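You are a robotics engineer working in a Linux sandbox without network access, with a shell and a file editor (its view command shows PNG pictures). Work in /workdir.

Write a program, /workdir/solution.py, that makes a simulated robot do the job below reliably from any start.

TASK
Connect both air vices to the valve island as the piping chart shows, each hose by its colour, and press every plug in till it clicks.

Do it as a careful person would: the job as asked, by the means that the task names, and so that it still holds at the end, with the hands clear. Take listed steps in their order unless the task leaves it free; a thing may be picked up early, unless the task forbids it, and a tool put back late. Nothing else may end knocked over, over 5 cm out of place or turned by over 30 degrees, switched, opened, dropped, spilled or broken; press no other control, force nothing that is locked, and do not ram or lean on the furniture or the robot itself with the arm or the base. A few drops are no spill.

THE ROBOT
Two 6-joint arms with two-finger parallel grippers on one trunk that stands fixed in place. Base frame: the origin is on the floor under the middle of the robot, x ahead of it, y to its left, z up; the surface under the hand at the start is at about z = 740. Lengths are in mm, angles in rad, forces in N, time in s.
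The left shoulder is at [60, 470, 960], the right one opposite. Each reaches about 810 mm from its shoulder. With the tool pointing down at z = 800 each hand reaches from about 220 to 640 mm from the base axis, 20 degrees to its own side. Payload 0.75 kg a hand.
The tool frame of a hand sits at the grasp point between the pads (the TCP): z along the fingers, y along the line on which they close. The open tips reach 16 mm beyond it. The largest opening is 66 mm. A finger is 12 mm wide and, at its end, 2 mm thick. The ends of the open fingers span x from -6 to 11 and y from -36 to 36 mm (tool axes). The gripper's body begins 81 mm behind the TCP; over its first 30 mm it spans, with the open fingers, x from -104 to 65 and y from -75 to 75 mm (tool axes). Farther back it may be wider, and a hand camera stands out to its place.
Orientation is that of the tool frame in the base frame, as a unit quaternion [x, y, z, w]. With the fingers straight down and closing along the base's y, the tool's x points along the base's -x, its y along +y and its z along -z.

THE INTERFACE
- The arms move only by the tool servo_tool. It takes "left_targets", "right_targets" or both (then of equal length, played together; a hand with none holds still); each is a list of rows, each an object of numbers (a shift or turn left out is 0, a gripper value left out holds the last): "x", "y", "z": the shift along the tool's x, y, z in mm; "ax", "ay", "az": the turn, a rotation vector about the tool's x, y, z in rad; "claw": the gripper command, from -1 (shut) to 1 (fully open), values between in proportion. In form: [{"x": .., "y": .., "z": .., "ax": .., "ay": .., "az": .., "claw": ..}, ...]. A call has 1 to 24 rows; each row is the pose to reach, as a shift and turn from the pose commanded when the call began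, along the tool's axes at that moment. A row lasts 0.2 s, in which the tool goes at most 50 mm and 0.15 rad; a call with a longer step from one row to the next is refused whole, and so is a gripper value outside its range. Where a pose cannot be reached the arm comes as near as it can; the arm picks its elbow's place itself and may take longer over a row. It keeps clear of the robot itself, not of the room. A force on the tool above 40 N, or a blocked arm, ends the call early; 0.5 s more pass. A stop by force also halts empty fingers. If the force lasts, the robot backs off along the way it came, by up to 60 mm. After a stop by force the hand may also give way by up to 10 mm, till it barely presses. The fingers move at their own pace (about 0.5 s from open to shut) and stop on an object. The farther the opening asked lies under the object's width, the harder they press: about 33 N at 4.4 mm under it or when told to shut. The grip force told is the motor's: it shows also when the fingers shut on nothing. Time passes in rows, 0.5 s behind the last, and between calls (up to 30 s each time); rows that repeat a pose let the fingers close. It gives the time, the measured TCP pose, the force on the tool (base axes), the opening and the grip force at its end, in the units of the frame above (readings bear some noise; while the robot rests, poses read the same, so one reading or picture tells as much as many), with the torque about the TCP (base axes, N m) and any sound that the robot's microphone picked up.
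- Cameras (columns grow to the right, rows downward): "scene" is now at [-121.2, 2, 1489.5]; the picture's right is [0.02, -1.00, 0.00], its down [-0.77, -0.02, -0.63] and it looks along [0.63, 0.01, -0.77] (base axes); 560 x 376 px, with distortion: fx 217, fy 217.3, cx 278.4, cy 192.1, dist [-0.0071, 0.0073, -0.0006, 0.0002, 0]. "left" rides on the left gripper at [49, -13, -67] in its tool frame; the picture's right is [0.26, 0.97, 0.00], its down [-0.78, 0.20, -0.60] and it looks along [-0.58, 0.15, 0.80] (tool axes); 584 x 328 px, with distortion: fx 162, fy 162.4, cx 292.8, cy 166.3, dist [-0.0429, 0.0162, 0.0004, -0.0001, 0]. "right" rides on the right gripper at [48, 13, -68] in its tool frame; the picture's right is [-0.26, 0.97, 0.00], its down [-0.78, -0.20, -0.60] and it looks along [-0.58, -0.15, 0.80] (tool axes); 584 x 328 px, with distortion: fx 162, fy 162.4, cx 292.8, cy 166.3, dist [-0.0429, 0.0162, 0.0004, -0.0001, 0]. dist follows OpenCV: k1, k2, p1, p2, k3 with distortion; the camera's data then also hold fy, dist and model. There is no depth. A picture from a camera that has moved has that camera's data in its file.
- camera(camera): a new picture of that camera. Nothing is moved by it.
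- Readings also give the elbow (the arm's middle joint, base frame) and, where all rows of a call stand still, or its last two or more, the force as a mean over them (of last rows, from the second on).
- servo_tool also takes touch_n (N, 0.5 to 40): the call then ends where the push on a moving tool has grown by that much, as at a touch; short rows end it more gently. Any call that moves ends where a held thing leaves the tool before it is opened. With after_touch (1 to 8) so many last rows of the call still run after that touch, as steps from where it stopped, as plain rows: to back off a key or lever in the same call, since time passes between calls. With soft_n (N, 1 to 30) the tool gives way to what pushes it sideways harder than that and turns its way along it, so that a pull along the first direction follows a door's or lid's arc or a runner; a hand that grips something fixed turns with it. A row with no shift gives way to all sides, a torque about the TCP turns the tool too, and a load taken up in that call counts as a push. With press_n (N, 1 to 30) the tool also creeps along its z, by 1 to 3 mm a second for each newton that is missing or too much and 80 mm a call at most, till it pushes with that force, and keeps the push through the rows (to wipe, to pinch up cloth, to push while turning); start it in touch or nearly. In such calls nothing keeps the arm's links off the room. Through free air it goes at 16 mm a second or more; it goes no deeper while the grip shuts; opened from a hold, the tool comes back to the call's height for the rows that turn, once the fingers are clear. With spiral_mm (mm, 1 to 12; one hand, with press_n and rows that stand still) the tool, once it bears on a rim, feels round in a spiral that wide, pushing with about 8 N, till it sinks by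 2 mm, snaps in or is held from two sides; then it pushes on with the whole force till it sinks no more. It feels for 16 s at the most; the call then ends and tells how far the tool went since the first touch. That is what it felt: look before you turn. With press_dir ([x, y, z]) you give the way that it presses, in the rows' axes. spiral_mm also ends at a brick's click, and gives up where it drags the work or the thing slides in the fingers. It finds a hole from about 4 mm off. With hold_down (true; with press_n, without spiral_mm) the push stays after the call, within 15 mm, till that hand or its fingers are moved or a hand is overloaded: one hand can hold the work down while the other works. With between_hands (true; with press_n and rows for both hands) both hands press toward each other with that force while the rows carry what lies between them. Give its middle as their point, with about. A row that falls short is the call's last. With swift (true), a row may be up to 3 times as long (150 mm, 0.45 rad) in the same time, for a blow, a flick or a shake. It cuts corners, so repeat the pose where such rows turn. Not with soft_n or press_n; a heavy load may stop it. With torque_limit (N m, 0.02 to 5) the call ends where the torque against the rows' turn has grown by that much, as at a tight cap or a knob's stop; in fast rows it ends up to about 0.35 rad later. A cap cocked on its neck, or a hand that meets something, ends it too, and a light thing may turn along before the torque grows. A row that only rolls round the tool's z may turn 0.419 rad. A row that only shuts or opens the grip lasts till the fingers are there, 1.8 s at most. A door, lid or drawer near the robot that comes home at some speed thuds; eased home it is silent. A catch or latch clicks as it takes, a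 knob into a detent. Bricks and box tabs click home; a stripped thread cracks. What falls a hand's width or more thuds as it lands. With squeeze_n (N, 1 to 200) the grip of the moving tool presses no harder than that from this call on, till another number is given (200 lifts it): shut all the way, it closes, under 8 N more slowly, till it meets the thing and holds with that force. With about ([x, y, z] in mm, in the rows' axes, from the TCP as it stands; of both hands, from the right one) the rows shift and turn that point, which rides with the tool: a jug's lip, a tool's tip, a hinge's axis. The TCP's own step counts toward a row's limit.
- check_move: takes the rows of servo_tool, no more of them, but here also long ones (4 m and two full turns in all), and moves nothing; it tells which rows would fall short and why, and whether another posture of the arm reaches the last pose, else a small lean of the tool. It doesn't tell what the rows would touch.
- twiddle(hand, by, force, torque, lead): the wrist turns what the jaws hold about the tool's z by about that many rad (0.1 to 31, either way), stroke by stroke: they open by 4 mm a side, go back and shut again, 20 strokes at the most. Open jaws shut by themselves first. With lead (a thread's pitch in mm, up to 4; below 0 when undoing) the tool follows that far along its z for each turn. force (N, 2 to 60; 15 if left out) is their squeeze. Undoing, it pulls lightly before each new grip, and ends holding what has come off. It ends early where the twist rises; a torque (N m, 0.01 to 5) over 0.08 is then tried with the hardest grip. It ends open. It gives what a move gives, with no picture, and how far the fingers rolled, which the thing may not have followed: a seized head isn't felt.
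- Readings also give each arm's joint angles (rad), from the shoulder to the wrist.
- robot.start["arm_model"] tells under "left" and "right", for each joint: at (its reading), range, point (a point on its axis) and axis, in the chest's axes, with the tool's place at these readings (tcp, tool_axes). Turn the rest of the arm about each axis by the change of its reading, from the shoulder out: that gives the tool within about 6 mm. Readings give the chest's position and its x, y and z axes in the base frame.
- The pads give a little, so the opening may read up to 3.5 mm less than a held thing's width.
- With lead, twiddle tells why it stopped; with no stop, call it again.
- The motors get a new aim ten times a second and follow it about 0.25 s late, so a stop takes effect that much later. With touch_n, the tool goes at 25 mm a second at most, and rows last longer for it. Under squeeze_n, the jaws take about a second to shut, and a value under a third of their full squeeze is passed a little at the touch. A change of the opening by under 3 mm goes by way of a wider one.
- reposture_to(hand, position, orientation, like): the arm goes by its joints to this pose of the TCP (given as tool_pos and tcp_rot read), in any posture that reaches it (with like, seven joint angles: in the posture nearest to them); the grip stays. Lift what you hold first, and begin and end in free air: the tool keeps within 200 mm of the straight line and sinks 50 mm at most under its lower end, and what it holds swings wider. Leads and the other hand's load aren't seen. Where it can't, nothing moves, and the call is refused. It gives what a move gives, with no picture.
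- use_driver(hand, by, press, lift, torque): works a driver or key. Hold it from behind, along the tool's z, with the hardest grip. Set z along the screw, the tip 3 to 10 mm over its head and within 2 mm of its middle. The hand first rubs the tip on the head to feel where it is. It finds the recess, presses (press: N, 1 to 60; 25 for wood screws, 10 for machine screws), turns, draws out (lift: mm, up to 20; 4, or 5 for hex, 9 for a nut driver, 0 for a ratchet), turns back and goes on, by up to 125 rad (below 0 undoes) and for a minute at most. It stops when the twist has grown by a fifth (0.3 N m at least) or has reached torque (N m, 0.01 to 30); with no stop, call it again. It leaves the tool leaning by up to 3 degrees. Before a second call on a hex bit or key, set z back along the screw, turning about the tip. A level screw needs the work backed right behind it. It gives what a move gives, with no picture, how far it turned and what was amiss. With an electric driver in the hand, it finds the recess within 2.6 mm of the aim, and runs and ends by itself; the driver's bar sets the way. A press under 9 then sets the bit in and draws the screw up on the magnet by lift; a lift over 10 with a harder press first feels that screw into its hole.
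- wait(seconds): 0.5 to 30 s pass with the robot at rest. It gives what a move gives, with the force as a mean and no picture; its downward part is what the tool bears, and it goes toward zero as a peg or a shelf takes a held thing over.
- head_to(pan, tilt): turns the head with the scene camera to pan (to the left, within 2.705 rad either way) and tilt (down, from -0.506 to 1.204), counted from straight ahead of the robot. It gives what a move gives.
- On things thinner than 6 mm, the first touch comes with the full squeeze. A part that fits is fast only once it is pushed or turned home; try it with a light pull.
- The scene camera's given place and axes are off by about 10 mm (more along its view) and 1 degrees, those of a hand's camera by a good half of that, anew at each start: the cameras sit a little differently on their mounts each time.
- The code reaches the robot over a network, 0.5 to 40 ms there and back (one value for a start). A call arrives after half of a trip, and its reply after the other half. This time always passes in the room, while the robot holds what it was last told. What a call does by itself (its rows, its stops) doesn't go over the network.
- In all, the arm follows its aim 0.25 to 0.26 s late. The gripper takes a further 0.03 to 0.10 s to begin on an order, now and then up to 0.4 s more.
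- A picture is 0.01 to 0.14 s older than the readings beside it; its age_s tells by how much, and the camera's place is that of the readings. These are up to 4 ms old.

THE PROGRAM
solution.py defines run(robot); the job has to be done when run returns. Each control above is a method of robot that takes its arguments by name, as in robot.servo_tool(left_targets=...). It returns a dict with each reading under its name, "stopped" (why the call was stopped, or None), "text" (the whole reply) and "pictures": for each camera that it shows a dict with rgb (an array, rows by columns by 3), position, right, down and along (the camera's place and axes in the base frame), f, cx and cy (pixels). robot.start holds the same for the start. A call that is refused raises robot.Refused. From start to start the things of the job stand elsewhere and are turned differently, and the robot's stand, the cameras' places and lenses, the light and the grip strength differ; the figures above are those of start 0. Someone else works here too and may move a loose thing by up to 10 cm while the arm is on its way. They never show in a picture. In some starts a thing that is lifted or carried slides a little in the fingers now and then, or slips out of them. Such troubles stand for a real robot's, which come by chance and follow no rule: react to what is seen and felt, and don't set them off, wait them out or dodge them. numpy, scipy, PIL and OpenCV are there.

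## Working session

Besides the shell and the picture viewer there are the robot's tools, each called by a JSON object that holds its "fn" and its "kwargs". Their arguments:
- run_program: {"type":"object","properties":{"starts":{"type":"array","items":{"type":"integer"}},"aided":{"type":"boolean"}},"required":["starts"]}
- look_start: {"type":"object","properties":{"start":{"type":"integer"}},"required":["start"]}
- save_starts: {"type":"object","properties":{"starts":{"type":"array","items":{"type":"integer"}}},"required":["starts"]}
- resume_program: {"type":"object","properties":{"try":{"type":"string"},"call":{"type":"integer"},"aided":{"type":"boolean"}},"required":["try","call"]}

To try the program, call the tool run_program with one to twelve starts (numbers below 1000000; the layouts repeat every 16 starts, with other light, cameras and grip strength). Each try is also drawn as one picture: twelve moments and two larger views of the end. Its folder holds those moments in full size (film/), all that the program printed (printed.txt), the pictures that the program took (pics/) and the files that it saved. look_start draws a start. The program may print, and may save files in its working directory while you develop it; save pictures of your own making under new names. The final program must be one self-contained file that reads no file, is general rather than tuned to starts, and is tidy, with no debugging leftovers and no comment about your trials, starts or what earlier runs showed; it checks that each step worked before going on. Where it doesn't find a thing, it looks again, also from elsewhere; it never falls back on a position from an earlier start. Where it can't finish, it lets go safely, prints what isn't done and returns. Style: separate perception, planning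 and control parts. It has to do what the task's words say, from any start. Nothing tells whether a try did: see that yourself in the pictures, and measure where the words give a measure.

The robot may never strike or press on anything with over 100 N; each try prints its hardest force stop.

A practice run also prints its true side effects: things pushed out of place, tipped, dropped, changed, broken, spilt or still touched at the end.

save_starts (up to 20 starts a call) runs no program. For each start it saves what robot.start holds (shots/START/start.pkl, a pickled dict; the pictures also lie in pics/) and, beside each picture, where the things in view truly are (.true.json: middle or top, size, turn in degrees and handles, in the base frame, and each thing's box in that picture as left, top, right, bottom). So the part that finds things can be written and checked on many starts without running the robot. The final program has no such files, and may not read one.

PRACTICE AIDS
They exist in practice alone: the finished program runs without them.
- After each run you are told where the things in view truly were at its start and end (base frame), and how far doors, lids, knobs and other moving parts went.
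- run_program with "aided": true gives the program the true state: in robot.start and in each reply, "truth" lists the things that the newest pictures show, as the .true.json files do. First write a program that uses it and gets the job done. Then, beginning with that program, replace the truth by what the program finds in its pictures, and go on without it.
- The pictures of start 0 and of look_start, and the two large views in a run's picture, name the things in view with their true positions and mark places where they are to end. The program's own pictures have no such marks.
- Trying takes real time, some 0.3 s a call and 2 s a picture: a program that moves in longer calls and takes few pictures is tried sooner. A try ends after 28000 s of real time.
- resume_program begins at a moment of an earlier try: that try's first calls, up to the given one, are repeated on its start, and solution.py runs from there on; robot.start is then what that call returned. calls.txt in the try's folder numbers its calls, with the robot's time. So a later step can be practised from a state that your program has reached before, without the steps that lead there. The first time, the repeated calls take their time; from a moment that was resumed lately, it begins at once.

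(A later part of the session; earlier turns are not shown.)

```bash
cd /workdir && cat src/e_*.py src/f_*.py src/g_*.py
```

```text
# ======================================================================================
# Planning: what the arms must keep clear of
# ======================================================================================

# Low and high corners of the rig's parts in its own axes: the island and the chart, then a vice.
ISLAND_BLOCKS = [((-48, -124, 0), (80, 124, 9)), ((-40, -105, 0), (70, 105, 42)), ((16, -105, 0), (72, 105, 68)),
                 ((-15, -137, 0), (60, 137, 45)), ((90, -420, 0), (400, 420, 270))]
VICE_BLOCKS = [((-57, 162, 0), (57, 413, 13)), ((-29, 186, 0), (29, 302, 62)), ((-39, 328, 0), (39, 411, 64))]
RIG_BLOCKS = np.array(ISLAND_BLOCKS + VICE_BLOCKS + [(np.multiply(high, (1, -1, 1)), np.multiply(low, (1, -1, 1)))
                                                     for low, high in VICE_BLOCKS], float)

# Balls that fill a finger (y counted from its pad) and the left gripper's body: x, y, z, radius.
FINGER_BALLS = np.array([(-2, 2, 15, 2), (5.5, 2, 15, 2), (-2, 3.6, 9, 3.6), (5, 3.6, 9, 3.6), (1.5, 5.7, 1, 6.5),
                         (2, 8.4, -9, 8.5), (3, 12.5, -22, 12), (4, 18, -40, 17), (6, 18, -60, 21)])
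BODY_BALLS = np.array([(-3, y, -94, 26) for y in (-56, -28, 0, 28, 56)]
                      + [(-86, 0, -118, 28), (-50, 0, -112, 21), (47, -13, -72, 20)]
                      + [(0, 0, z, 36) for z in (-130, -165, -200)], float)


def hand_balls(hand, opening, held=None):
    """Balls that fill the hand, and the plug that it holds, in tool axes."""
    finger = FINGER_BALLS + [0, opening / 2, 0, 0]
    plug = np.zeros((0, 4)) if held is None else plug_balls(held)
    return np.vstack([finger, finger * [1, -1, 1, 1], BODY_BALLS * [1, SIDE[hand], 1, 1], plug])


def plug_balls(plug):
    return np.array([np.r_[plug.middle + along * plug.axis, radius]
                     for along, radius in ((19, 4), (4, 9), (-7, 9), (-19, 4))])


def hose_balls(course):
    points = np.vstack([course, (course[1:] + course[:-1]) / 2])
    return np.column_stack([points, np.full(len(points), HOSE_RADIUS)])


def gap_between(balls, others):
    """For each set of balls, the narrowest gap to the other balls."""
    if len(others) == 0:
        return np.full(len(balls), np.inf)
    a, b = balls[..., :3], others[:, :3]
    square = np.sum(a * a, -1)[..., None] + np.sum(b * b, -1) - 2 * a @ b.T
    return (np.sqrt(np.maximum(square, 0)) - others[:, 3] - balls[..., 3:]).min((1, 2))


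class Obstacles:
    """The firm things (table, deck, rig, seated plugs) and the yielding ones (hoses, loose plugs).

    The plug `wanted` and the hose's end behind it, and the port `aimed_at`, are left out.
    """

    def __init__(self, bench, wanted=None, aimed_at=None, carried=None, firm_only=False):
        self.rig = bench.rig
        firm = [[np.r_[mouth - depth * UP, 11]] for name, mouth in bench.rig.ports.items() if name != aimed_at
                for depth in (9, 20)]
        yielding = [np.zeros((0, 4))]
        for plug in bench.plugs:
            if plug is not wanted:
                (firm if plug.port else yielding).append(plug_balls(plug))
        for hose in bench.hoses:
            if hose is not carried:
                balls = hose_balls(hose.course)
                own_end = any(plug is wanted for plug in hose.plugs)
                yielding.append(balls[norm(balls[:, :3] - wanted.middle) > 110] if own_end else balls)
        self.firm, self.yielding = np.vstack(firm), np.vstack(yielding[:1] if firm_only else yielding)

    def gaps(self, hand, path, balls):
        """For each posture of a path, the arm's gap to firm things and to yielding ones.

        The fingertips and a held plug may touch the table, so they are not measured against it.
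        """
        placed = []
        for q in path:
            tcp, axes, joints, _ = arm_chain(hand, q)
            forearm = joints[3] + np.linspace(0.13, 0.8, 6)[:, None] * (joints[2] - joints[3])
            placed.append(np.column_stack([np.vstack([tcp + balls[:, :3] @ axes.T, forearm]),
                                           np.r_[balls[:, 3], np.full(6, 32.0)]]))
        placed = np.array(placed)
        centres, radii = placed[..., :3], placed[..., 3]
        local = ((centres - self.rig.middle) @ self.rig.axes)[:, :, None]
        beyond = np.abs(local - RIG_BLOCKS.mean(1)) - np.abs(RIG_BLOCKS[:, 1] - RIG_BLOCKS[:, 0]) / 2
        blocks = (norm(np.maximum(beyond, 0)) + np.minimum(beyond.max(-1), 0)).min(2)
        deck = np.hypot(np.maximum(centres[..., 0] - DECK_EDGE, 0), np.maximum(centres[..., 2] - DECK_Z, 0))
        table = np.where(radii > 10, centres[..., 2] - TABLE_Z, np.inf)
        firm = (np.minimum(np.minimum(blocks, deck), table) - radii).min(1)
        return np.minimum(firm, gap_between(placed, self.firm)), gap_between(placed, self.yielding)


# ======================================================================================
# Planning: postures and paths
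# ======================================================================================

# Where the left hand's camera looks from: eye, target, and the side that the fingers hide.
PARK = ((300, 430, 1080), (380, 350, 750), (1, 0, 0))
SURVEY = (PARK, ((270, 300, 970), (290, 300, 748), (1, 0, 0)), ((400, 380, 950), (530, 350, 800), (1, 0, 0.5)),
          ((470, 430, 950), (520, 270, 790), (0.5, -1, 0.5)), ((380, 200, 980), (400, 260, 748), (0, -1, 0)),
          ((470, 250, 980), (540, 230, 800), (1, 0.4, 0)), ((370, 190, 930), (540, 260, 800), (0, 0, 1)),
          ((410, 100, 940), (540, 110, 790), (0, 0, 1)), ((450, 40, 970), (540, -20, 800), (1, -0.5, 0)),
          ((300, 60, 970), (320, 0, 748), (1, -0.3, 0)), ((380, 130, 980), (380, 60, 748), (0.3, 1, 0)),
          ((350, 120, 1080), (600, 50, 830), (0, 0, 1)))
LOOKOUTS = (PARK, ((250, 290, 1030), (280, 270, 748), (1, 0, 0)), ((270, 60, 1040), (320, 40, 748), (1, 0, 0)),
            ((310, 180, 1080), (540, 160, 780), (1, 0, 0)))
MORE_LOOKOUTS = (((400, 380, 1110), (560, 300, 780), (1, 0, 0)), ((400, 100, 1130), (590, 40, 780), (1, 0, 0)),
                 ((310, 190, 1040), (300, 150, 748), (0.3, -1, 0)), ((250, 400, 1010), (270, 390, 748), (1, 0, 0)))
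ABOVE_HOSES = 985.0


def lookout(hand, view, shift=(0, 0, 0)):
    """The posture for one of the views above, mirrored for the right hand; None if it is out of reach."""
    eye, target, ahead = np.multiply(view, (1.0, SIDE[hand], 1.0))
    return inverse(hand, *viewing_pose(hand, eye + shift, target + shift, ahead))


def shortfall(value, wanted):
    return max(0.0, 1 - value / wanted)


def strain(q):
    """How ill a posture suits fine work: a straight wrist or elbow. Infinite if it can't be used."""
    if q is None or q[4] < 0.3 or q[2] < 0.42 or np.any(q < JOINT_MIN + 0.1) or np.any(q > JOINT_MAX - 0.1):
        return np.inf
    return shortfall(q[4] - 0.3, 0.3) + shortfall(q[2] - 0.42, 0.35)


def crowding(obstacles, hand, path, balls, room):
    """The cost of having less than `room` along a path. Infinite if it hits something firm."""
    firm, yielding = (gaps.min() for gaps in obstacles.gaps(hand, path, balls))
    return np.inf if firm < 0.5 else 3 * shortfall(firm, room) + min(shortfall(yielding, room), 1.5)


def subdivide(hand, path, shift, turn):
    """Postures along a path of joint-linear legs, at most `shift` and `turn` apart."""
    steps = []
    for start, end in zip(path, path[1:]):
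        count, excess = 1, np.abs(end - start).max() / (2 * turn)
        while True:
            count = int(count * excess) + 1
            leg = np.linspace(start, end, count + 1)
            places, axes = (np.array(part) for part in zip(*(forward(hand, q) for q in leg)))
            excess = max(norm(np.diff(places, axis=0)).max() / shift,
                         norm(rotvec(axes[:-1].transpose(0, 2, 1) @ axes[1:])).max() / turn)
            if excess <= 1:
                break
        steps += list(leg[1:])
    return steps


def glide(hand, poses):
    """Postures that take the tool straight from pose to pose, or None if the arm can't follow."""
    path = [inverse(hand, *poses[0])]
    for (start, first), (end, last) in zip(poses, poses[1:]):
        turn = rotvec(last @ first.T)
        count = int(max(norm(end - start) / 22, norm(turn) / 0.08)) + 1
        path += [inverse(hand, start + share * (end - start), rot(share * turn) @ first)
                 for share in np.arange(1, count + 1) / count]
    if any(q is None or q[4] < 0.2 or q[2] < 0.35 or np.any(q > JOINT_MAX - 0.06) or np.any(q < JOINT_MIN + 0.06)
           for q in path):
        return None
    return path if np.abs(np.diff(path, axis=0)).max() < 0.5 else None


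def rising_path(hand, q):
    """A path that takes the hand up above any hose, drooping it if the wrist needs that."""
    tcp, axes = forward(hand, q)
    droop = np.cross(axes[:, 2], -UP)
    paths = (glide(hand, [(tcp, axes), (np.r_[tcp[:2] - back * axes[:2, 2], max(tcp[2], ABOVE_HOSES)], rot(share * droop) @ axes)])
             for share in (0, 0.4, 0.8) for back in (50, 0))
    return next((path for path in paths if path is not None), [q])


def route(hand, start, goal, obstacles, opening):
    """The clearest of a few ways from one posture to another for an empty hand."""
    park = lookout(hand, PARK)

    def ways_out(q):
        tcp, axes = forward(hand, q)
        shifts = ((0, 0, max(1000 - tcp[2], 30)), (min(330 - tcp[0], -30), 0, max(950 - tcp[2], 30)), -90 * axes[:, 2])
        vias = [inverse(hand, tcp + shift, axes) for shift in shifts]
        return [[]] + [[via] for via in vias if via is not None and via[4] > 0.2 and np.abs(via - q).max() < 1.3]

    def cost(way):
        path = subdivide(hand, way, 35, 0.25)
        firm, yielding = obstacles.gaps(hand, path, hand_balls(hand, opening))
        return (len(path) + 30 * np.sum(np.maximum(1 - firm / 25, 0) ** 2) + 300 * np.sum(firm < 0)
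                + 6 * np.sum(np.clip(1 - yielding / 25, 0, 2)))

    ways = [[start] + out + back + [goal] for out in ways_out(start) for back in ways_out(goal)]
    return min(ways + [[start, park, goal]], key=cost)[1:]


# ======================================================================================
# Planning: grips, insertions and the next step
# ======================================================================================

# The fingers lean toward the stem, so that the hose passes the gripper and the camera sees the port.
LEAN_COSTS = {rad(35): 0.0, rad(25): 0.4, rad(15): 1.0}
OPENING_COSTS = {34.0: 0.0, 26.0: 0.5}
ROLLS = rad(np.r_[-165:-30:15, -30:30:5, 30:181:15])
# How far the fingertips pass the plug's axis: at best, for pressing it home, and for just moving it.
FULL_REACH, FIRM_REACH, LEAST_REACH = 11.0, 6.0, 3.0
RELEASE_OPENING = 30.0
STAND_OFF = 70.0
HOVER = 40.0
# With one plug upright, the hose arches over and its other plug stands about this far away.
ARCH_SPAN = 270.0
FAIR_COST = 14.0


@dataclass
class Grip:
    """A hand's pose round a plug or its hose; `side` points from there toward the hand's camera."""
    hand: str
    lean: float
    opening: float
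    side: np.ndarray
    reach: float
    tcp: np.ndarray
    axes: np.ndarray
    held: Plug
    cost: float = 0.0
    on_hose: bool = False

    @property
    def lift(self):
        """The way by which the open hand comes and the plug leaves."""
        way = UP + 0.3 * self.side
        return unit(way - self.axes[:, 1] * (way @ self.axes[:, 1]))

    def pose(self, away=0.0):
        return self.tcp + away * self.lift, self.axes

    def likeness(self, other):
        """1 for the same grip, less for one that is turned, 0 for one of the other hand."""
        return (self.hand == other.hand) * (0.3 + 0.7 * shortfall(norm(rotvec(self.axes @ other.axes.T)), 0.6))


@dataclass
class Step:
    """One plug to be taken and either pressed into `port` or laid down at a better `place`."""
    hose: Hose
    plug: Plug
    grip: Grip
    cost: float
    port: str = None
    heading: float = 0.0
    place: Plug = None

    @property
    def far_plug(self):
        return self.hose.plugs[self.hose.plugs[0] is self.plug]


def held_plug(colour, lean, reach):
    """Where a plug lies in tool axes when the fingertips pass its axis by `reach` and stop short of the stem."""
    axis, side = np.array([np.cos(lean), 0, np.sin(lean)]), np.array([np.sin(lean), 0, -np.cos(lean)])
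    return Plug(colour, (axis @ TIP_CORNERS[1] - 7.3) * axis + (side @ TIP_CORNERS[0] + reach) * side, axis)


def grip_round(hand, plug, lean, opening, side):
    """The grip from this side, as deep as the table allows; None if that is too shallow."""
    axes = frame(plug.axis * np.sin(lean) - side * np.cos(lean), plug.axis)

    def room(width):
        tips = np.vstack([TIP_CORNERS + (0, y, 0) for y in (-width / 2 - 2, width / 2 + 2)])
        lowest = plug.middle[2] + ((tips - held_plug(None, lean, 0).middle) @ axes[2]).min()
        return (lowest - TABLE_Z) / max(side[2], 1e-3)

    reach = min(room(2 * PLUG_RADIUS), room(opening) + 2.5, FULL_REACH)
    if reach < LEAST_REACH:
        return None
    held = held_plug(plug.colour, lean, reach)
    return Grip(hand, lean, opening, side, reach, plug.middle - axes @ held.middle, axes, held)


def grips_for(hand, plug, obstacles, leans=LEAN_COSTS, openings=OPENING_COSTS):
    """The usable grips of one hand on a plug."""
    top = frame(plug.axis, UP + (-0.01, 0, 0))[:, 0]
    grips = []
    for roll, lean, opening in itertools.product(ROLLS, leans, openings):
        side = rot(roll * plug.axis) @ top
        grip = grip_round(hand, plug, lean, opening, side) if side[2] > -0.2 else None
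        if grip is None:
            continue
        path = [inverse(hand, *grip.pose(away)) for away in (0, 25, STAND_OFF)]
        grip.cost = (LEAN_COSTS[lean] + OPENING_COSTS[opening] + 1.5 * (top[2] - side[2]) + 4 * shortfall(grip.reach, 8)
                     + max(map(strain, path)))
        if np.isfinite(grip.cost):
            grip.cost += (crowding(obstacles, hand, path, hand_balls(hand, opening), 12)
                          + 2 * crowding(obstacles, hand, path[:1], hand_balls(hand, 20), 4))
        if np.isfinite(grip.cost):
            grips.append(grip)
    return grips


def adjusted_grip(grip, plug, obstacles):
    """The grip most like a planned one on the plug as it is now seen; None if there is none."""
    leans = [lean for lean in LEAN_COSTS if lean <= grip.lean]
    grips = [other for other in grips_for(grip.hand, plug, obstacles, leans, [grip.opening])
             if other.reach >= min(grip.reach - 1, FIRM_REACH)]
    return min(grips, key=lambda other: other.cost + 4 * norm(rotvec(other.axes @ grip.axes.T)), default=None)


def side_view(grip, plug, obstacles):
    """A posture from which the camera sees the plug at an angle to the grip's own line of sight."""
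    options = []
    for roll, away in itertools.product(rad([-45, 45, -30, 30, 0]), (70, 110)):
        turn = rot(roll * plug.axis)
        q = inverse(grip.hand, plug.middle + turn @ (grip.tcp - plug.middle + away * grip.side), turn @ grip.axes)
        if np.isfinite(strain(q)):
            options.append((crowding(obstacles, grip.hand, [q], hand_balls(grip.hand, 66), 25) + 0.3 * strain(q)
                            - 2 * abs(roll) + away / 200, q))
    cost, q = min(options, key=lambda option: option[0], default=(np.inf, None))
    return q if np.isfinite(cost) else inverse(grip.hand, *grip.pose(STAND_OFF))


def port_pose(held, mouth, heading, height, back=0.0):
    """The tool pose that holds a plug upright with its tip `height` over a port and `back` before it."""
    ahead = np.array([np.cos(heading), np.sin(heading), 0])
    axes = frame(-UP, ahead) @ frame(held.axis, np.array([0, 0, 1.0])).T
    return mouth + height * UP - back * ahead - axes @ held.tip, axes


def headings_for(hand, held, mouth, obstacles):
    """The cost of each usable direction from which a hand can bring a held plug to a port."""
    costs = {}
    for heading in rad(np.arange(-70, 71, 5)):
        path = [inverse(hand, *port_pose(held, mouth, heading, height, back))
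                for height, back in ((-STEM_DEPTH, 0), (HOVER, 0), (HOVER, 45), (HOVER, 90))]
        cost = 0.3 * abs(heading) + max(map(strain, path))
        if np.isfinite(cost):
            cost += crowding(obstacles, hand, path, hand_balls(hand, RELEASE_OPENING), 12)
        if np.isfinite(cost):
            costs[heading] = cost
    return costs


def turning_cost(axes, held, mouth, heading, far_end):
    """The cost of turning a plug from its grip to the port, and of a hose that then runs over the hand."""
    turn = norm(rotvec(port_pose(held, mouth, heading, 0)[1] @ axes.T))
    overhead = -unit((far_end - mouth)[:2]) @ (np.cos(heading), np.sin(heading))
    return 0.5 * turn + 1.5 * max(overhead - 0.4, 0)


def carry_path(hand, start, held, mouth, heading, far_plug, obstacles):
    """A path from the lifted pose to the hover over a port; None if there is none.

    A free hose is first drawn along in front of the rig, so that its far plug trails clear of it.
    """
    ends = [port_pose(held, mouth, heading, HOVER, 90), port_pose(held, mouth, heading, HOVER)]
    tcp, axes = port_pose(held, mouth, heading, HOVER + 20)
    vias = [[(tcp - depth * obstacles.rig.axes[:, 0] + rise * UP, axes)] for rise in (0, 60) for depth in (160, 110)]
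    options = []
    for rank, via in enumerate([[]] + vias if far_plug.port else vias + [[]]):
        path = glide(hand, [start] + via + ends)
        if path is None:
            continue
        cost = 0.2 * rank + crowding(obstacles, hand, path, hand_balls(hand, 17, held), 15)
        span = max(norm(forward(hand, q)[0] - far_plug.middle) for q in path)
        if far_plug.port and span > max(340, norm(start[0] - far_plug.middle) + 10):
            continue
        options.append((cost, path))
    cost, path = min(options, key=lambda option: option[0], default=(np.inf, None))
    return path if np.isfinite(cost) else None


def shift_path(grip, plug, place, obstacles):
    """A path that lifts a gripped plug and lays it down at another place; None if there is none."""
    turn = rot_z(np.arctan2(*place.axis[1::-1]) - np.arctan2(*plug.axis[1::-1]))
    tcp, axes = place.middle + turn @ (grip.tcp - plug.middle) + 4 * UP, turn @ grip.axes
    lifted = grip.pose(STAND_OFF)
    path = glide(grip.hand, [lifted, (np.r_[tcp[:2], max(lifted[0][2], tcp[2] + 50)], axes), (tcp, axes)])
    if path is None or np.isinf(crowding(obstacles, grip.hand, path, hand_balls(grip.hand, 17), 10)):
        return None
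    return path


def trailing_plug(plug, mouth, rig):
    """Where a hose's far plug will come to stand when the near one is brought to a port."""
    place = plug.middle[:2]
    for lead in (mouth[:2] - 160 * rig.axes[:2, 0], mouth[:2]):
        place = lead + (place - lead) * min(1.0, ARCH_SPAN / norm(place - lead))
    return Plug(plug.colour, np.r_[place, TABLE_Z + 18], unit(np.r_[unit(place - mouth[:2]), -1]))


class Planner:
    """Chooses the next step on a bench as it was last seen.

    `setbacks` lists the steps that went wrong; the like of them is then tried less readily.
    """

    def __init__(self, bench, setbacks):
        self.bench, self.setbacks = bench, setbacks
        self._headings = {}

    def headings(self, grip, port):
        key = (grip.hand, grip.lean, port)
        if key not in self._headings:
            self._headings[key] = headings_for(grip.hand, held_plug(None, grip.lean, 9), self.bench.rig.ports[port],
                                               Obstacles(self.bench, aimed_at=port))
        return self._headings[key]

    def grips(self, plug, obstacles, reach=FIRM_REACH, **choices):
        """For each hand and lean, the best few grips that are at least `reach` deep."""
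        kinds = {}
        for hand in SIDE:
            for grip in grips_for(hand, plug, obstacles, **choices):
                grip.cost += sum(0.7 + 2.5 * grip.likeness(step.grip) for step in self.setbacks
                                 if norm(step.grip.tcp - grip.tcp) < 35)
                if grip.reach >= reach:
                    kinds.setdefault((hand, grip.lean), []).append(grip)
        return [grip for grips in kinds.values() for grip in sorted(grips, key=lambda grip: grip.cost)[:12]]

    def insertions(self, hose, plug, grips, port, far_end):
        """For each grip, a few steps into this port."""
        mouth = self.bench.rig.ports[port]
        for grip in grips:
            costs = {heading: cost + turning_cost(grip.axes, grip.held, mouth, heading, far_end)
                     for heading, cost in self.headings(grip, port).items()}
            for heading in sorted(costs, key=costs.get)[:9:4]:
                yield Step(hose, plug, grip, grip.cost + costs[heading], port, heading)

    def steps_for(self, hose, plug, far_plug, grips):
        """The steps that seat a plug; those that begin a hose bear the likely cost of finishing it."""
        rig, steps = self.bench.rig, []
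        if far_plug.port:
            return list(self.insertions(hose, plug, grips, PARTNER[far_plug.port], far_plug.middle))
        for port in self.bench.open_ports(plug.colour):
            mouth, partner = rig.ports[port], PARTNER[port]
            foot = trailing_plug(far_plug, mouth, rig)
            span = foot.middle[:2] - mouth[:2]
            swing = np.arccos(np.clip(unit(span) @ unit(rig.ports[partner] - mouth)[:2], -1, 1))
            firsts = list(self.insertions(hose, plug, grips, port, foot.middle)) if swing < 2.0 else []
            if firsts:
                seconds = self.insertions(hose, foot, self.imagined_grips(foot), partner, mouth)
                outlook = (min([step.cost for step in seconds] + [8.0]) + 0.5 * swing
                           + 10 * shortfall(norm(span), ARCH_SPAN - 20))
                steps += [replace(step, cost=step.cost + outlook) for step in firsts]
        return steps

    def imagined_grips(self, plug):
        return self.grips(plug, Obstacles(self.bench, firm_only=True), openings=[max(OPENING_COSTS)])

    def ranked(self, steps):
        """Order steps: hoses near the rig first, and so that the other hose of a colour keeps good ports."""
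        best = {}
        for step in steps:
            key = (id(step.hose), step.plug.colour, frozenset((step.port, PARTNER[step.port])))
            best[key] = min(best.get(key, np.inf), step.cost)

        def total(step):
            rest = [(step.port in pair, cost) for (hose, colour, pair), cost in best.items()
                    if colour == step.plug.colour and hose != id(step.hose)]
            left = min([cost for taken, cost in rest if not taken] + [20.0])
            regret = left - min([cost for _, cost in rest] + [left])
            return step.cost + regret + (self.bench.rig.middle[0] - step.hose.course[:, 0].mean()) / 60

        return sorted(steps, key=total)

    def best_insertion(self, ends):
        steps = [step for hose, plug, far_plug in ends
                 for step in self.steps_for(hose, plug, far_plug, self.grips(plug, Obstacles(self.bench, plug)))]
        for step in self.ranked([step for step in steps if step.cost < FAIR_COST])[:60]:
            obstacles = Obstacles(self.bench, step.plug, step.port, step.hose)
            if carry_path(step.grip.hand, step.grip.pose(STAND_OFF), step.grip.held, self.bench.rig.ports[step.port],
                          step.heading, step.far_plug, obstacles) is not None:
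                return step
        return None

    def plug_grips(self, hose, plug):
        return self.grips(plug, Obstacles(self.bench, plug), LEAST_REACH)

    def hose_grips(self, hose, plug):
        """Grips on the hose a little behind a plug."""
        course = hose.course if hose.plugs[0] is plug else hose.course[::-1]
        obstacles, grips = Obstacles(self.bench, plug, carried=hose), []
        for k in (4, 7, 11):
            middle = np.r_[course[k, :2], max(course[k, 2], TABLE_Z + HOSE_RADIUS + 0.5)]
            piece = Plug(plug.colour, middle, unit(course[k - 2] - course[k + 2]))
            grips += [replace(grip, cost=grip.cost + k / 4, on_hose=True)
                      for grip in self.grips(piece, obstacles, LEAST_REACH)]
        return grips

    def places(self, plug, far_plug):
        """Places on the open table to which a plug can be swung or drawn, each with where the far plug then is."""
        swings = (0.3, 0.6, 1.0, 1.5, 2.0) if far_plug.port else (0.2, 0.4, 0.8, 1.3)
        for swing, draw in itertools.product(np.r_[swings, np.negative(swings)], (0,) if far_plug.port else (0, 150)):
            span = rot_z(swing) @ (plug.middle - far_plug.middle) * (1, 1, 0)
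            middle = far_plug.middle + unit(span) * (ARCH_SPAN if far_plug.port else norm(span) + draw)
            axis = rot_z(swing) @ plug.axis
            place = Plug(plug.colour, np.r_[middle[:2], TABLE_Z + max(8, 3 - PLUG_HALF * axis[2])], axis)
            if DECK_EDGE + 100 < middle[0] < self.bench.rig.middle[0] - 90:
                yield place, replace(far_plug, middle=far_plug.middle + draw * unit(span))

    def best_shift(self, ends, grips_on):
        """Move a plug to where it can be taken and seated better."""
        steps = []
        for hose, plug, far_plug in ends:
            grips = sorted(grips_on(hose, plug), key=lambda grip: grip.cost)[:16]
            obstacles = Obstacles(self.bench, plug, carried=hose)
            for place, drawn in self.places(plug, far_plug):
                grip = next((grip for grip in grips if shift_path(grip, plug, place, obstacles) is not None), None)
                if grip is not None:
                    outlook = [step.cost for step in self.steps_for(hose, place, drawn, self.imagined_grips(place))]
                    cost = grip.cost + min(outlook + [20.0]) + norm(place.middle - plug.middle) / 200
                    steps.append(Step(hose, plug, grip, cost, place=place))
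        return min(steps, key=lambda step: step.cost, default=None)

    def turn(self, hose, plug, far_plug):
        """When a plug's turn comes: hoses that no other lies on, then plugs that lie on the rig, then hoses begun."""
        pinned = any(other.lies_on(hose) for other in self.bench.unfinished if other is not hose)
        on_table = (plug.middle - self.bench.rig.middle) @ self.bench.rig.axes[:, 0] < -45
        return pinned, on_table, far_plug.port is None

    def next_step(self):
        """Seat a plug whose turn it is, or move it first, by its hose if need be. None if nothing goes."""
        groups = {}
        for hose in self.bench.unfinished:
            for plug, far_plug in (hose.plugs, hose.plugs[::-1]):
                if plug.port is None:
                    groups.setdefault(self.turn(hose, plug, far_plug), []).append((hose, plug, far_plug))
        for _, ends in sorted(groups.items()):
            step = (self.best_insertion(ends) or self.best_shift(ends, self.plug_grips)
                    or self.best_shift(ends, self.hose_grips))
            if step is not None:
                return step
        return None
```

```bash
cd /workdir && cat dev/dv.py dev/ed.py dev/ins.py dev/rec.py dev/log.py dev/hset.py dev/h9.py dev/h20.py; cat dev/sum.sh
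```

```text
import glob,pickle,sys,time,os
import numpy as np,cv2
np.set_printoptions(suppress=True,linewidth=220,precision=2)
def rundir(st): return glob.glob(f'/workdir/runs/01[12]_start{st}')[0]
def pk(d,i): return pickle.load(open(f'{d}/p{i:03d}.pkl','rb'))
def allpk(d): return [pickle.load(open(f,'rb')) for f in sorted(glob.glob(d+'/p[0-9][0-9][0-9].pkl'))]
def mont(ims,cols,sc=1,out='/workdir/v/a.png',names=None):
    ims=[cv2.resize(np.ascontiguousarray(i if i.ndim==3 else np.dstack([i]*3)),None,fx=sc,fy=sc,interpolation=cv2.INTER_CUBIC if sc>=1 else cv2.INTER_AREA) for i in ims]
    H=max(i.shape[0] for i in ims); W=max(i.shape[1] for i in ims); g=np.zeros(((len(ims)+cols-1)//cols*H,cols*W,3),np.uint8)
    for k,i in enumerate(ims):
        cv2.putText(i,str(names[k] if names else k),(3,12),0,0.45,(0,255,0),1); g[k//cols*H:k//cols*H+i.shape[0],k%cols*W:k%cols*W+i.shape[1]]=i
    cv2.imwrite(out,g[:,:,::-1])
def src(*names):
    return ''.join(open(f).read() for f in sorted(glob.glob('/workdir/src/*.py')) if not names or os.path.basename(f)[0] in names)
def motor(r,h):
    q=np.delete(np.array(r[h+'_joint angles']),2); p,R=forward(h,q); J=jacobian(h,q); w=np.array([1,1,1,100,100,100.])
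    e=np.r_[np.array(r[h+'_tool_pos'])-p,rotvec(Rotation.from_quat(r[h+'_tcp_rot']).as_matrix()@R.T)]
    A=J*w[:,None]; return q+np.linalg.solve(A.T@A+200**2*np.eye(6),A.T@(e*w))
def mkview(d):
    h=d['cam']; v=View(h,d,motor(d['reading'],h),d['reading'][h+'_width']) if h in SIDE else View(h,d); v.d=d; return v
def plugsof(ds):
    P={}
    for d in ds:
        T=d['truth']; ends=[np.array(e) for t in T if 'air hose' in t['name'] for e in t['corners']]
        for t in T:
            if 'plug' in t['name'] and ends:
                c=np.array(t['centre']); e=min(ends,key=lambda e:abs(np.linalg.norm(e-c)-23))
                if abs(np.linalg.norm(e-c)-23)<2.5: P[tuple(c)]=(t['name'].split()[0],c,(c-e)/np.linalg.norm(c-e))
    return list(P.values())
def calib(st):
    views=[mkview(d) for d in allpk(rundir(st))]; c=Calibration(views)
    for t in pickle.load(open(f'/tmp/tr{st}.pk','rb')): c.add(t)
    c.solve((20,8,3,1.2)); return c
def calib2(st):
    views=[mkview(d) for d in allpk(rundir(st))]; c=Calibration(views); c.state,m,A,P=pickle.load(open(f'/tmp/cal{st}.pk','rb')); c._place_views(); return c,Rig(m,A,P)
def ang(a,b): return np.degrees(np.arccos(np.clip(a@b,-1,1)))
def crop(v,p,plugs,sz=150,mm=55,tint=None):
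    c=v.project(p); r=max(int(mm*v.focal[0]/max(v.depth(p),30)),8); k=sz/(2*r)
    M=np.array([[k,0,sz/2-k*c[0]],[0,k,sz/2-k*c[1]]]); src_=v.rgb if tint is None else np.dstack([(v.tint(tint)*255*(0.4+0.6*v.clear())).astype(np.uint8)]*3)
    im=cv2.warpAffine(src_,M,(sz,sz),flags=cv2.INTER_CUBIC)
    for pl,col in plugs:
        B=frame(pl.axis,np.array([.3,.5,.8])); a=np.linspace(0,2*np.pi,24); ring=np.c_[np.cos(a),np.sin(a)]@B[:,:2].T
        for (s0,s1),rad_ in ((PLUG_BODY,PLUG_RADIUS),((PLUG_BODY[1],23),3)):
            P=np.r_[pl.middle+s0*pl.axis+rad_*ring,pl.middle+s1*pl.axis+rad_*ring]; uv=v.project(P)*k+M[:,2]
            cv2.polylines(im,[cv2.convexHull(np.round(uv*8).astype(np.int32))],True,col,1,cv2.LINE_AA,3)
    return im
def state(d,n=None):
    fs=sorted(glob.glob(d+'/state*.pk')); S=pickle.load(open(fs[0] if n is None else f'{d}/state{n:03d}.pk','rb'))
    S['rig']=Rig(*S['rig']); S['mounts']={k:Mount(*m) for k,m in S['mounts'].items()}; return S
def rview(d,i,S,holding=False):
    v=mkview(pk(d,i)); v.holding=holding; return v.locate(S['mounts'][v.name])
def scat(x,y,c=None,xl=None,yl=None,sz=400):
    x,y=np.asarray(x,float),np.asarray(y,float); xl=xl or (x.min(),x.max()); yl=yl or (y.min(),y.max()); im=np.full((sz,sz,3),255,np.uint8)
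    X=lambda v:int(30+(sz-40)*(v-xl[0])/(xl[1]-xl[0])); Y=lambda v:int(sz-20-(sz-30)*(v-yl[0])/(yl[1]-yl[0]))
    for lim,hor in((xl,0),(yl,1)):
        st=min([s for s in(.05,.1,.2,.5,1,2,5,10,20,50) if (lim[1]-lim[0])/s<=12])
        for v in np.arange(np.ceil(lim[0]/st)*st,lim[1]+1e-9,st):
            cv2.line(im,*(((30,Y(v)),(sz,Y(v))) if hor else ((X(v),0),(X(v),sz-20))),(220,220,220)); cv2.putText(im,f'{v:.3g}',(0,Y(v)+4) if hor else (X(v)-10,sz-5),0,0.35,(0,0,0))
    c=np.zeros(len(x)) if c is None else (np.asarray(c,float)-np.min(c))/(np.ptp(np.asarray(c,float))+1e-9)
    for a,b,k in zip(x,y,c): cv2.circle(im,(X(a),Y(b)),2,(int(255*k),int(160*(1-abs(2*k-1))),int(255*(1-k))),-1)
    return im
def sub(f,a,b):
    f='/workdir/src/'+[x for x in __import__('os').listdir('/workdir/src') if x.startswith(f)][0]
    s=open(f).read(); assert s.count(a)==1,(f,a,s.count(a)); open(f,'w').write(s.replace(a,b))
# one line per insertion try of the steps that needed more than one try or had a setback
import sys,re,glob
for d in sum((sorted(glob.glob('/workdir/runs/'+g)) for g in sys.argv[1:]),[]):
    blocks=open(d+'/log.txt').read().split('] step ')[1:]; n=0
    for b in blocks:
        L=b.split('\n')
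        if sum('] felt' in l for l in L)>1 or any('Setback' in l or 'force on the tool' in l or 'thud' in l for l in L):
            print(d[-11:].lstrip('/'),L[0][:120])
            for i,l in enumerate(L[1:]):
                g=lambda p:(re.search(p,l) or [0,''])[1]
                if '] hold' in l: tt='p'+g(r' p(\d+) ')+' truetilt '+g(r'true.*? tilt (\d+)')+' w '+g(r' w (\S+)')
                if '] over' in l: print('    ',tt,'over',g(r'up\) (\[.*?\])'),end='')
                if '] felt' in l: print(' felt',g(r'up\) (\[.*?\])'),'went',g(r'touch: (\[.*?\])'),g(r'click (\w+)'))
                if '] pressed' in l: print('        pressed',g(r'up\) (\[.*?\])'),'F',g(r'F (\[.*?\])'),g(r'click (\w+)'))
                if 'Setback' in l or 'thud' in l: print('    ',L[i][:14].split(']')[0] if 'Setback' in l else '',l[:125])


# ---- development only: records every call
import pickle, time
np.set_printoptions(suppress=True, linewidth=220, precision=2)
import builtins
def print(*a):
    t=' '.join(map(str,a))
    with open('log.txt','a') as f: f.write(t+'\n')
    if t.startswith(('Setback','Stopped','Not done','All four')): builtins.print(t[:110])
class Rec:
    def __init__(s, robot):
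        s.r = robot; s.start = robot.start; s.Refused = robot.Refused; s.n = 0; s.last = dict(robot.start); s.calls = 0; s.truth = robot.start.get('truth'); s.tag = ''
    def __getattr__(s, name):
        f = getattr(s.r, name)
        def g(**kw):
            res = f(**kw); s.calls += 1
            s.last.update({k: v for k, v in res.items() if k not in ('pictures',)})
            odd=[x for x in res.get('text','').split('\n') if ('heard' in x or 'short' in x or 'reach' in x or 'force' in x.lower() and 'stop' in x.lower()) and 'stops so far' not in x]
            if odd and name!='camera': print('    call',s.calls,name,odd)
            if name == 'camera':
                d = dict(res['pictures'][kw['camera']]); d['cam'] = kw['camera']; d['call'] = s.calls; d['tag'] = s.tag
                d['reading'] = {k: v for k, v in s.last.items() if k not in ('pictures', 'text', 'arm_model', 'truth')}; d['truth'] = s.truth = res.get('truth')
                pickle.dump(d, open(f'p{s.n:03d}.pkl', 'wb')); s.n += 1
            return res
        return g


# ---- development only: notes, with the truth where it is given
def _truth_plugs(T):
    if not T: return []
    ends=[np.array(e) for t in T if 'air hose' in t['name'] for e in t['corners']]; out=[]
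    for t in T:
        if 'plug' in t['name']: out.append((t['name'].split()[0],np.array(t['centre']),t['tilt']))
    return out
def _near(job,p):
    T=[t for t in _truth_plugs(job.robot.truth) if t[0]==p.colour]
    if not T: return ''
    t=min(T,key=lambda t:norm(t[1]-p.middle)); return f' true{t[1]} tilt {t[2]}'
def _tilt(a): return round(float(np.degrees(np.arccos(abs(a[2])))))
def _note(job,what,arm=None,plug=None,match=None,held=None,mouth=None,step=None,grip=None,port=None,other=None,calibration=None):
    r=job.robot; o=f"[{r.calls} p{r.n-1} t{r.last['t']:.0f}] {what}"
    if calibration is not None: o+=f' support {[calibration.support(h) for h in calibration.names]}'
    if what=='look':
        o+=f' views {len(job.views)} seated '+str([round(float(mean_over_views(job.views,[v.tint(seated_plug(job.bench.rig,p).colour) for v in job.views],seated_plug(job.bench.rig,p).middle[None])[0]),2) for p in PORTS if p in job.filled])
        pickle.dump(dict(nv=len(job.views),rig=(job.bench.rig.middle,job.bench.rig.axes,job.bench.rig.ports),filled=set(job.filled),mounts={k:(m.place,m.axes,m.offsets) for k,m in [('scene',job.head)]+[(h,a.mount) for h,a in job.arms.items()]},n=r.n,calls=r.calls),open(f'state{r.n:03d}.pk','wb'))
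        o+=' '+' | '.join(h.plugs[0].colour[0]+f'{h.fit:.2f} '+' '.join(p.port or f'{p.middle.round().astype(int)}{_tilt(p.axis)}' for p in h.plugs) for h in job.bench.hoses)
    if step is not None: o+=f" {step.plug.colour} {step.plug.middle.round()} -> {step.port or step.place.middle.round()} {step.grip.hand}{' HOSE' if step.grip.on_hose else ''} lean {np.degrees(step.grip.lean):.0f} side {step.grip.side} w {step.grip.opening} reach {step.grip.reach:.1f} heading {np.degrees(step.heading):.0f} cost {step.cost:.1f}"
    if plug is not None: o+=f' {plug.middle} tilt {_tilt(plug.axis)} ax {plug.axis}'+_near(job,plug)
    if grip is not None: o+=f' err(tool) {(arm.pose[0]-grip.tcp)@grip.axes} dz {(arm.pose[0]-grip.tcp)[2]:.1f} reach {grip.reach:.1f} lean {np.degrees(grip.lean):.0f}'
    if held is not None:
        tcp,axes=arm.pose; w=Plug(held.colour,tcp+axes@held.middle,axes@held.axis)
        if mouth is None: o+=f' held {held.middle} lean {np.degrees(np.arctan2(held.axis[2],held.axis[0])):.1f} y {held.axis[1]:.2f}'+(f' world {w.middle} tilt {_tilt(w.axis)}'+_near(job,w) if what=='hold' else '')
        else:
            hd=frame(UP,axes[:,2]); o+=f' tip-mouth(fwd,left,up) {(w.tip-mouth)@hd} tilt {_tilt(w.axis)}'
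    if port is not None: o+=f' shift {mouth-job.bench.rig.ports[port]} at {mouth}'
    if match is not None: o+=f' match {match:.2f}'+(f' rev {other:.2f}' if other is not None else '')
    if arm is not None: o+=f' w {arm.width}'
    if what in('felt','pressed'): o+=f" F {r.last[arm.hand+'_ft_force']} click {arm.clicked} "+' '.join(x[:75] for x in r.last['text'].split('\n') if x.startswith(('stopped in','the ')))
    print(o)
Job.note=_note
_run=run
def run(robot):
    _run(Rec(robot))
# data set of held views with truth
exec(open('/workdir/dev/dv.py').read()); exec(src('a','b','c','d'))
import re
def nums(s): return np.array([float(x) for x in re.findall(r'-?\d+\.?\d*(?:e-?\d+)?',s)])
out=[]
for d in sum((sorted(glob.glob('/workdir/runs/'+g)) for g in sys.argv[1:]),[]):
    S=state(d); rig=S['rig']; L=open(d+'/log.txt').read().split('\n'); prev=None; pend=[]
    last=allpk(d)[-9:]; T=[np.array(t['centre']) for p in last for t in p['truth'] or [] if 'plug' in t['name']]
    x0=np.median([t[0] for t in T]); y0=round((np.median([t[1] for t in T if np.linalg.norm(t[:2]-rig.ports['B1'][:2])<22])-26)/10)*10
    for l in L:
        if '] step ' in l:
            colour=l.split('] step ')[1].split()[0]; m=re.search(r'-> (\w+ ?\d?) (left|right)',l); port=m and m.group(1).strip(); tr=0
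        if '] shut held' in l or '] hold held' in l:
            h=nums(re.search(r'held \[(.*?)\]',l).group(1)); lean=rad(float(re.search(r'lean (\S+)',l).group(1)))
            if '] hold' in l:
                i=int(re.search(r' p(\d+) ',l).group(1)); p=pk(d,i)
                ends=[np.array(e) for t in p['truth'] if 'air hose' in t['name'] and colour in t['name'] for e in t['corners']]
                w=nums(re.search(r'world \[(.*?)\]',l).group(1))
                t=min([t for t in p['truth'] if 'plug' in t['name'] and colour in t['name']],key=lambda t:norm(t['centre']-w)); c=np.array(t['centre'])
                e=min(ends,key=lambda e:abs(norm(e-c)-23)); ax=unit(c-e) if abs(norm(e-c)-23)<2.5 else None
                p.pop('truth'); pend.append(dict(run=d.split('/')[-1],i=i,p=p,mount=tuple(vars(S['mounts'][p['cam']]).values()),colour=colour,before=prev,shut=shut,w0=w0,old=h,lean=lean,centre=c,axis=ax,tilt=t['tilt'],port=np.array([x0,y0+PORTS[port][0],PORTS[port][1]]),tr=tr))
            else: shut=h; w0=float(l.split(' w ')[-1])
            prev=h
        if '] mouth ' in l:
            for q in pend: q['mouth']=nums(l.split(' at ')[1])
            out+=pend; pend=[]; tr+=1
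        if 'Setback' in l: pend=[]
pickle.dump(out,open('/tmp/hset.pk','wb')); print(len(out))
exec(open('/workdir/dev/dv.py').read()); exec(src('a','b','c','d'))
H=pickle.load(open('/tmp/hset.pk','rb'))
def prep(h):
    v=mkview(h['p']); v.holding=True; v.locate(Mount(*h['mount'])); tcp,axes=v.tool; hd=frame(UP,axes[:,2])
    ax=np.array([np.cos(h['lean']),0,np.sin(h['lean'])]); h['v']=v; h['hd']=hd; h['ax0']=ax
    if h['axis'] is not None:
        a=h['axis']; s=np.hypot(*a[:2])
        if s>0.03: a=np.r_[a[:2]/s*np.sin(rad(h['tilt'])),-np.cos(rad(h['tilt']))]
        h['ta']=a; t=a@axes; h['tlean']=np.degrees(np.arctan2(t[2],t[0])-h['lean']); h['tside']=np.degrees(np.arcsin(t[1]))
        h['ttip']=h['centre']+23*a-h['port']
    return h
H=[prep(h) for h in H if h['axis'] is not None]
def err(h,held):
    tcp,axes=h['v'].tool; return ((tcp+axes@held.tip-h['mouth'])-h['ttip'])@h['hd']
if __name__=='__main__' and len(sys.argv)>1:
    E=np.array([err(h,Plug('',h['old'],h['ax0'])) for h in H]); tl=np.array([h['tlean'] for h in H]); ts=np.array([h['tside'] for h in H])
    ok=np.abs(tl)<4
    print(len(H),'tlean pct',np.percentile(tl,[2,10,25,50,75,90,98]),'side',np.percentile(ts,[2,10,25,50,75,90,98]))
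    print('err mean',E[ok].mean(0),'sd',E[ok].std(0), 'pct',np.percentile(E[ok],[2,10,50,90,98],axis=0).T)
    for h,e in zip(H,E):
        if abs(h['tlean'])>=4 or abs(h['tside'])>4 or norm(e[:2])>2.6: print(h['run'],h['i'],h['tr'],h['v'].name,h['v'].opening,round(h['tlean']),round(h['tside']),e)
exec(open('/workdir/dev/h9.py').read().split("if __name__")[0])
R=[]
for h in H:
    held,m=fit_held_plug(h['v'],Plug(h['colour'],h['shut'],h['ax0'])); R.append(np.r_[err(h,held),h['tlean'],norm(held.middle-h['shut']),h['tr'],h['colour']=='blue',m])
R=np.array(R)
for n,m in(('untilted',np.abs(R[:,3])<1.5),('first',(R[:,5]==0)&(np.abs(R[:,3])<15))):
    print(n,m.sum(),R[m,:3].mean(0),R[m,:3].std(0),np.percentile(R[m,0],[0,2,10,90,98,100]))
mont([scat(R[:,3],R[:,0],R[:,5],(-15,15),(-10,10)),scat(R[:,3],R[:,4],R[:,5]),scat(R[:,3],R[:,7],R[:,5])],3)
#!/bin/bash
# brief of runs
for d in "$@"; do echo "== $d"; grep -E "Setback|Stopped|Not done|All four|survey| step |stopped|Traceback|Error|thud" $d/log.txt | grep -v "felt\|pressed" | cut -c1-${W:-170}; done
```

```bash
cd /workdir && python3 dev/ins.py '019_*' | cut -c1-200
```

```text
019_start32 yellow [ 413. -262.  748.] -> OPEN 2 right lean 25 side [-0.01  0.    1.  ] w 34.0 reach 7.9 heading 0 cost 2.9
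     p37 truetilt 1 w 17.2 over [-0.12  0.9   6.25] felt [ 6.44  7.69 -3.04] went [3.4, 5.6, -3.6] False
     p39 truetilt 4 w 15.0 over [-3.91 -0.27  5.75] felt [ 2.59  1.91 -0.55] went [3.3, 0.0, -2.1] False
     p41 truetilt 6 w 15.2 over [-8.47  0.25  5.72] felt [-5.49 -0.87 -5.85] went [0.2, -3.1, -5.8] False
        pressed [ -6.84  -0.69 -11.35] F [7.5, 5.2, 29.3] False
     [135 p41 t252 Setback: the plug did not click home.
019_start32 yellow [370. -10. 760.] -> B2 left lean 35 side [-0.73  0.35  0.59] w 34.0 reach 11.0 heading 0 cost 4.7
     [257 p73 t472 Setback: the fingers shut to 8.8 mm, so the grip has missed.
019_start32 blue [454. -28. 757.] -> A1 left lean 15 side [-0.83  0.04  0.55] w 34.0 reach 8.0 heading 0 cost 4.6
     p146 truetilt 6 w 15.0 over [ 0.32 -0.66  6.59] felt [ 11.63   9.35 -15.88] went [9.7, 11.2, -14.2] False
     p148 truetilt 3 w 15.0 over [-4.75  0.08  5.86] felt [ -2.4    0.37 -11.58] went [0.8, -0.2, -6.3] False
        pressed [ -1.99   0.55 -12.04] F [-4.9, 4.7, 37.7] True
019_start38 blue [318. -42. 748.] -> CLAMP 2 right lean 25 side [-0.01 -0.    1.  ] w 34.0 reach 7.9 heading 10 cost 3.2
     p115 truetilt 2 w 16.9 over [-1.84 -2.54  4.01] felt [-1.48 -4.22  0.66] went [-1.8, -3.0, -0.7] False
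     p117 truetilt 12 w 16.9 over [-4.12  0.52  5.24] felt [-0.08  2.56 -0.55] went [1.0, 1.1, -0.7] False
     p119 truetilt 11 w 16.9 over [-8.29 -0.46  7.36] felt [-6.38  0.52 -6.24] went [1.3, 0.7, -2.5] False
        pressed [-6.27 -1.17 -8.76] F [2.0, -3.9, 30.3] False
     [442 p119 t815 Setback: the plug did not click home.
         call 445 s Setback: the right arm was stopped: stopped in row 4 (right hand): the force on the tool passed its limit at 40 N (the readin
019_start38 blue [565. -93. 841.] -> CLAMP 2 right lean 15 side [-0.87 -0.49 -0.07] w 34.0 reach 11.0 heading 25 cost 4.3
     p140 truetilt 21 w 14.8 over [-0.14 -0.24  5.55] felt [ -0.98  -8.96 -13.07] went [-1.5, -10.5, -0.5] False
     p142 truetilt 19 w 14.8 over [-4.37 -0.49  6.46] felt [ -0.58  -9.61 -12.91] went [1.5, -9.4, -0.3] False
     p144 truetilt 20 w 14.8 over [-9.91  0.75  5.37] felt [ -2.04   2.29 -10.77] went [3.0, 2.6, -7.4] False
        pressed [ -2.03   2.15 -12.06] F [6.6, 2.4, 34.4] False
     [547 p144 t101 Setback: the plug did not click home.
          call 553 servo_tool ['heard: thud']
019_start39 blue [274.  51. 755.] -> A1 left lean 35 side [-0.65 -0.23  0.72] w 34.0 reach 11.0 heading 0 cost 4.0
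     p102 truetilt 4 w 14.8 over [-1.99  0.39  3.98] felt [-4.19 -0.48 -4.23] went [-5.0, 0.0, -4.5] False
        pressed [ -9.15   2.23 -15.62] F [7.7, -10.6, 37.1] False
         call 370 s Setback: the left arm was stopped: stopped in row 2 (left hand): the force on the tool passed its limit at 40 N (the readings
019_start43 blue [ 383. -253.  748.] -> CLAMP 2 right lean 35 side [-0.01  0.    1.  ] w 34.0 reach 7.9 heading 50 cost 3.2
     p37 truetilt 5 w 16.6 over [-0.74  0.49  6.7 ] felt [-11.61  -0.97 -12.15] went [-8.3, -9.9, -12.4] False
     p39 truetilt 16 w 14.8 over [3.74 0.96 5.96] felt [-6.54 -2.74 -9.28] went [-5.2, -11.0, -9.6] False
        pressed [ -6.52  -3.47 -10.9 ] F [0.3, -0.2, 33.1] False
     p41 truetilt 22 w 14.8 over [ 9.69 -0.53  6.21] felt [15.63 -0.53 -4.13] went [2.0, 2.8, -3.6] False
     [126 p41 t241 Setback: the plug did not click home.
019_start43 blue [ 378. -266.  748.] -> CLAMP 2 right lean 15 side [-0.01  0.    1.  ] w 34.0 reach 7.9 heading -5 cost 6.1
     p88 truetilt 10 w 16.9 over [-1.56  0.06  6.65] felt [ -0.21  17.37 -15.4 ] went [0.5, 15.6, -13.2] False
     p90 truetilt 12 w 16.9 over [-3.87  0.49  5.8 ] felt [ -4.36  14.02 -13.77] went [-1.0, 12.0, -10.9] False
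     p92 truetilt 26 w 16.0 over [-9.01  0.09  6.18] felt [-15.46  13.31 -15.16] went [-6.0, 11.5, -9.8] False
     [328 p92 t647 Setback: the plug did not click home.
019_start43 yellow [407.  49. 748.] -> OPEN 1 left lean 15 side [-0.1 -0.   1. ] w 34.0 reach 7.0 heading -5 cost 4.0
     p139 truetilt 7 w 14.9 over [-0.36  0.38  5.93] felt [ 6.6   0.17 -1.26] went [4.0, 0.5, -6.6] False
     p141 truetilt 4 w 14.8 over [-4.82  0.9   4.95] felt [-14.74  -2.23  -8.27] went [-12.2, -2.4, -12.0] False
     p143 truetilt 5 w 14.8 over [-0.12 -0.28  5.88] felt [ 3.9   0.01 -2.91] went [2.0, 0.8, -6.2] False
     [531 p143 t101 Setback: the plug did not click home.
019_start43 blue [ 238. -190.  748.] -> CLAMP 2 right lean 15 side [ 0.16 -0.01  0.99] w 34.0 reach 6.3 heading -5 cost 7.0
     p190 truetilt 1 w 15.1 over [-0.4   0.13  6.18] felt [-1.39 -1.45 -6.64] went [-2.8, -4.0, -6.3] False
        pressed [ -1.7   -0.75 -12.31] F [11.7, 2.8, 26.1] False
         call 724 s Setback: the right arm was stopped: stopped in row 5 (right hand): the force on the tool passed its limit at 40 N (the readin
019_start44 yellow [406.  11. 757.] -> B1 left lean 35 side [-0.45 -0.46  0.76] w 34.0 reach 11.0 heading 20 cost 2.3
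         call 147 s Setback: the left arm was stopped: stopped in row 3 (left hand): the force on the tool passed its limit at 40 N (the readings
019_start44 yellow [409.   6. 757.] -> B1 right lean 35 side [-0.47 -0.43  0.77] w 34.0 reach 11.0 heading 0 cost 3.2
     p71 truetilt 1 w 14.8 over [-0.66 -0.67  5.94] felt [ 2.03 -0.31  0.18] went [0.7, -0.5, -0.3] False
     p73 truetilt 1 w 14.8 over [-3.32 -0.4   6.73] felt [-0.57 -0.9  -5.42] went [1.0, -2.4, -6.3] False
        pressed [ -0.8   -0.35 -11.22] F [9.0, 13.9, 17.6] True
019_start44 blue [ 267. -201.  754.] -> CLAMP 2 right lean 35 side [-0.57 -0.31  0.76] w 34.0 reach 11.0 heading 0 cost 0.8
     p151 truetilt 4 w 14.8 over [-0.28  0.4   6.  ] felt [ 3.75  9.89 -0.1 ] went [2.7, 9.3, -0.1] False
     p153 truetilt 5 w 14.8 over [-4.5   0.22  6.22] felt [-4.21 -2.76  0.14] went [-1.4, -4.0, -0.3] False
     p155 truetilt 5 w 14.8 over [-8.33 -0.58  6.07] felt [-15.48 -11.83 -21.49] went [-8.0, -12.5, -22.0] False
     [560 p155 t105 Setback: the plug did not click home.
019_start45 blue [ 348. -223.  748.] -> CLAMP 2 right lean 35 side [-0.01 -0.    1.  ] w 34.0 reach 7.9 heading 0 cost 2.9
     [275 p87 t473 Setback: the right arm was stopped: stopped in row 1 (right hand): the held thing left the tool; the commanded pose is now th
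019_start45 blue [321.  22. 756.] -> A2 right lean 35 side [-0.53  0.41  0.74] w 34.0 reach 11.0 heading 0 cost 3.0
     [383 p119 t649 Setback: the plug does not lie as it was seen.
019_start45 blue [326. 195. 748.] -> CLAMP 1 left lean 35 side [-0.01  0.    1.  ] w 34.0 reach 7.9 heading 0 cost 2.9
     [498 p151 t837 Setback: the left arm was stopped: stopped in row 2 (left hand): the held thing left the tool; the commanded pose is now the 
019_start45 blue [410. -57. 757.] -> A1 left lean 25 side [-0.75 -0.14  0.65] w 34.0 reach 11.0 heading -10 cost 2.5
         call 602 s Setback: the left arm was stopped: stopped in row 24 (left hand): the force on the tool passed its limit at 40 N (the reading
```

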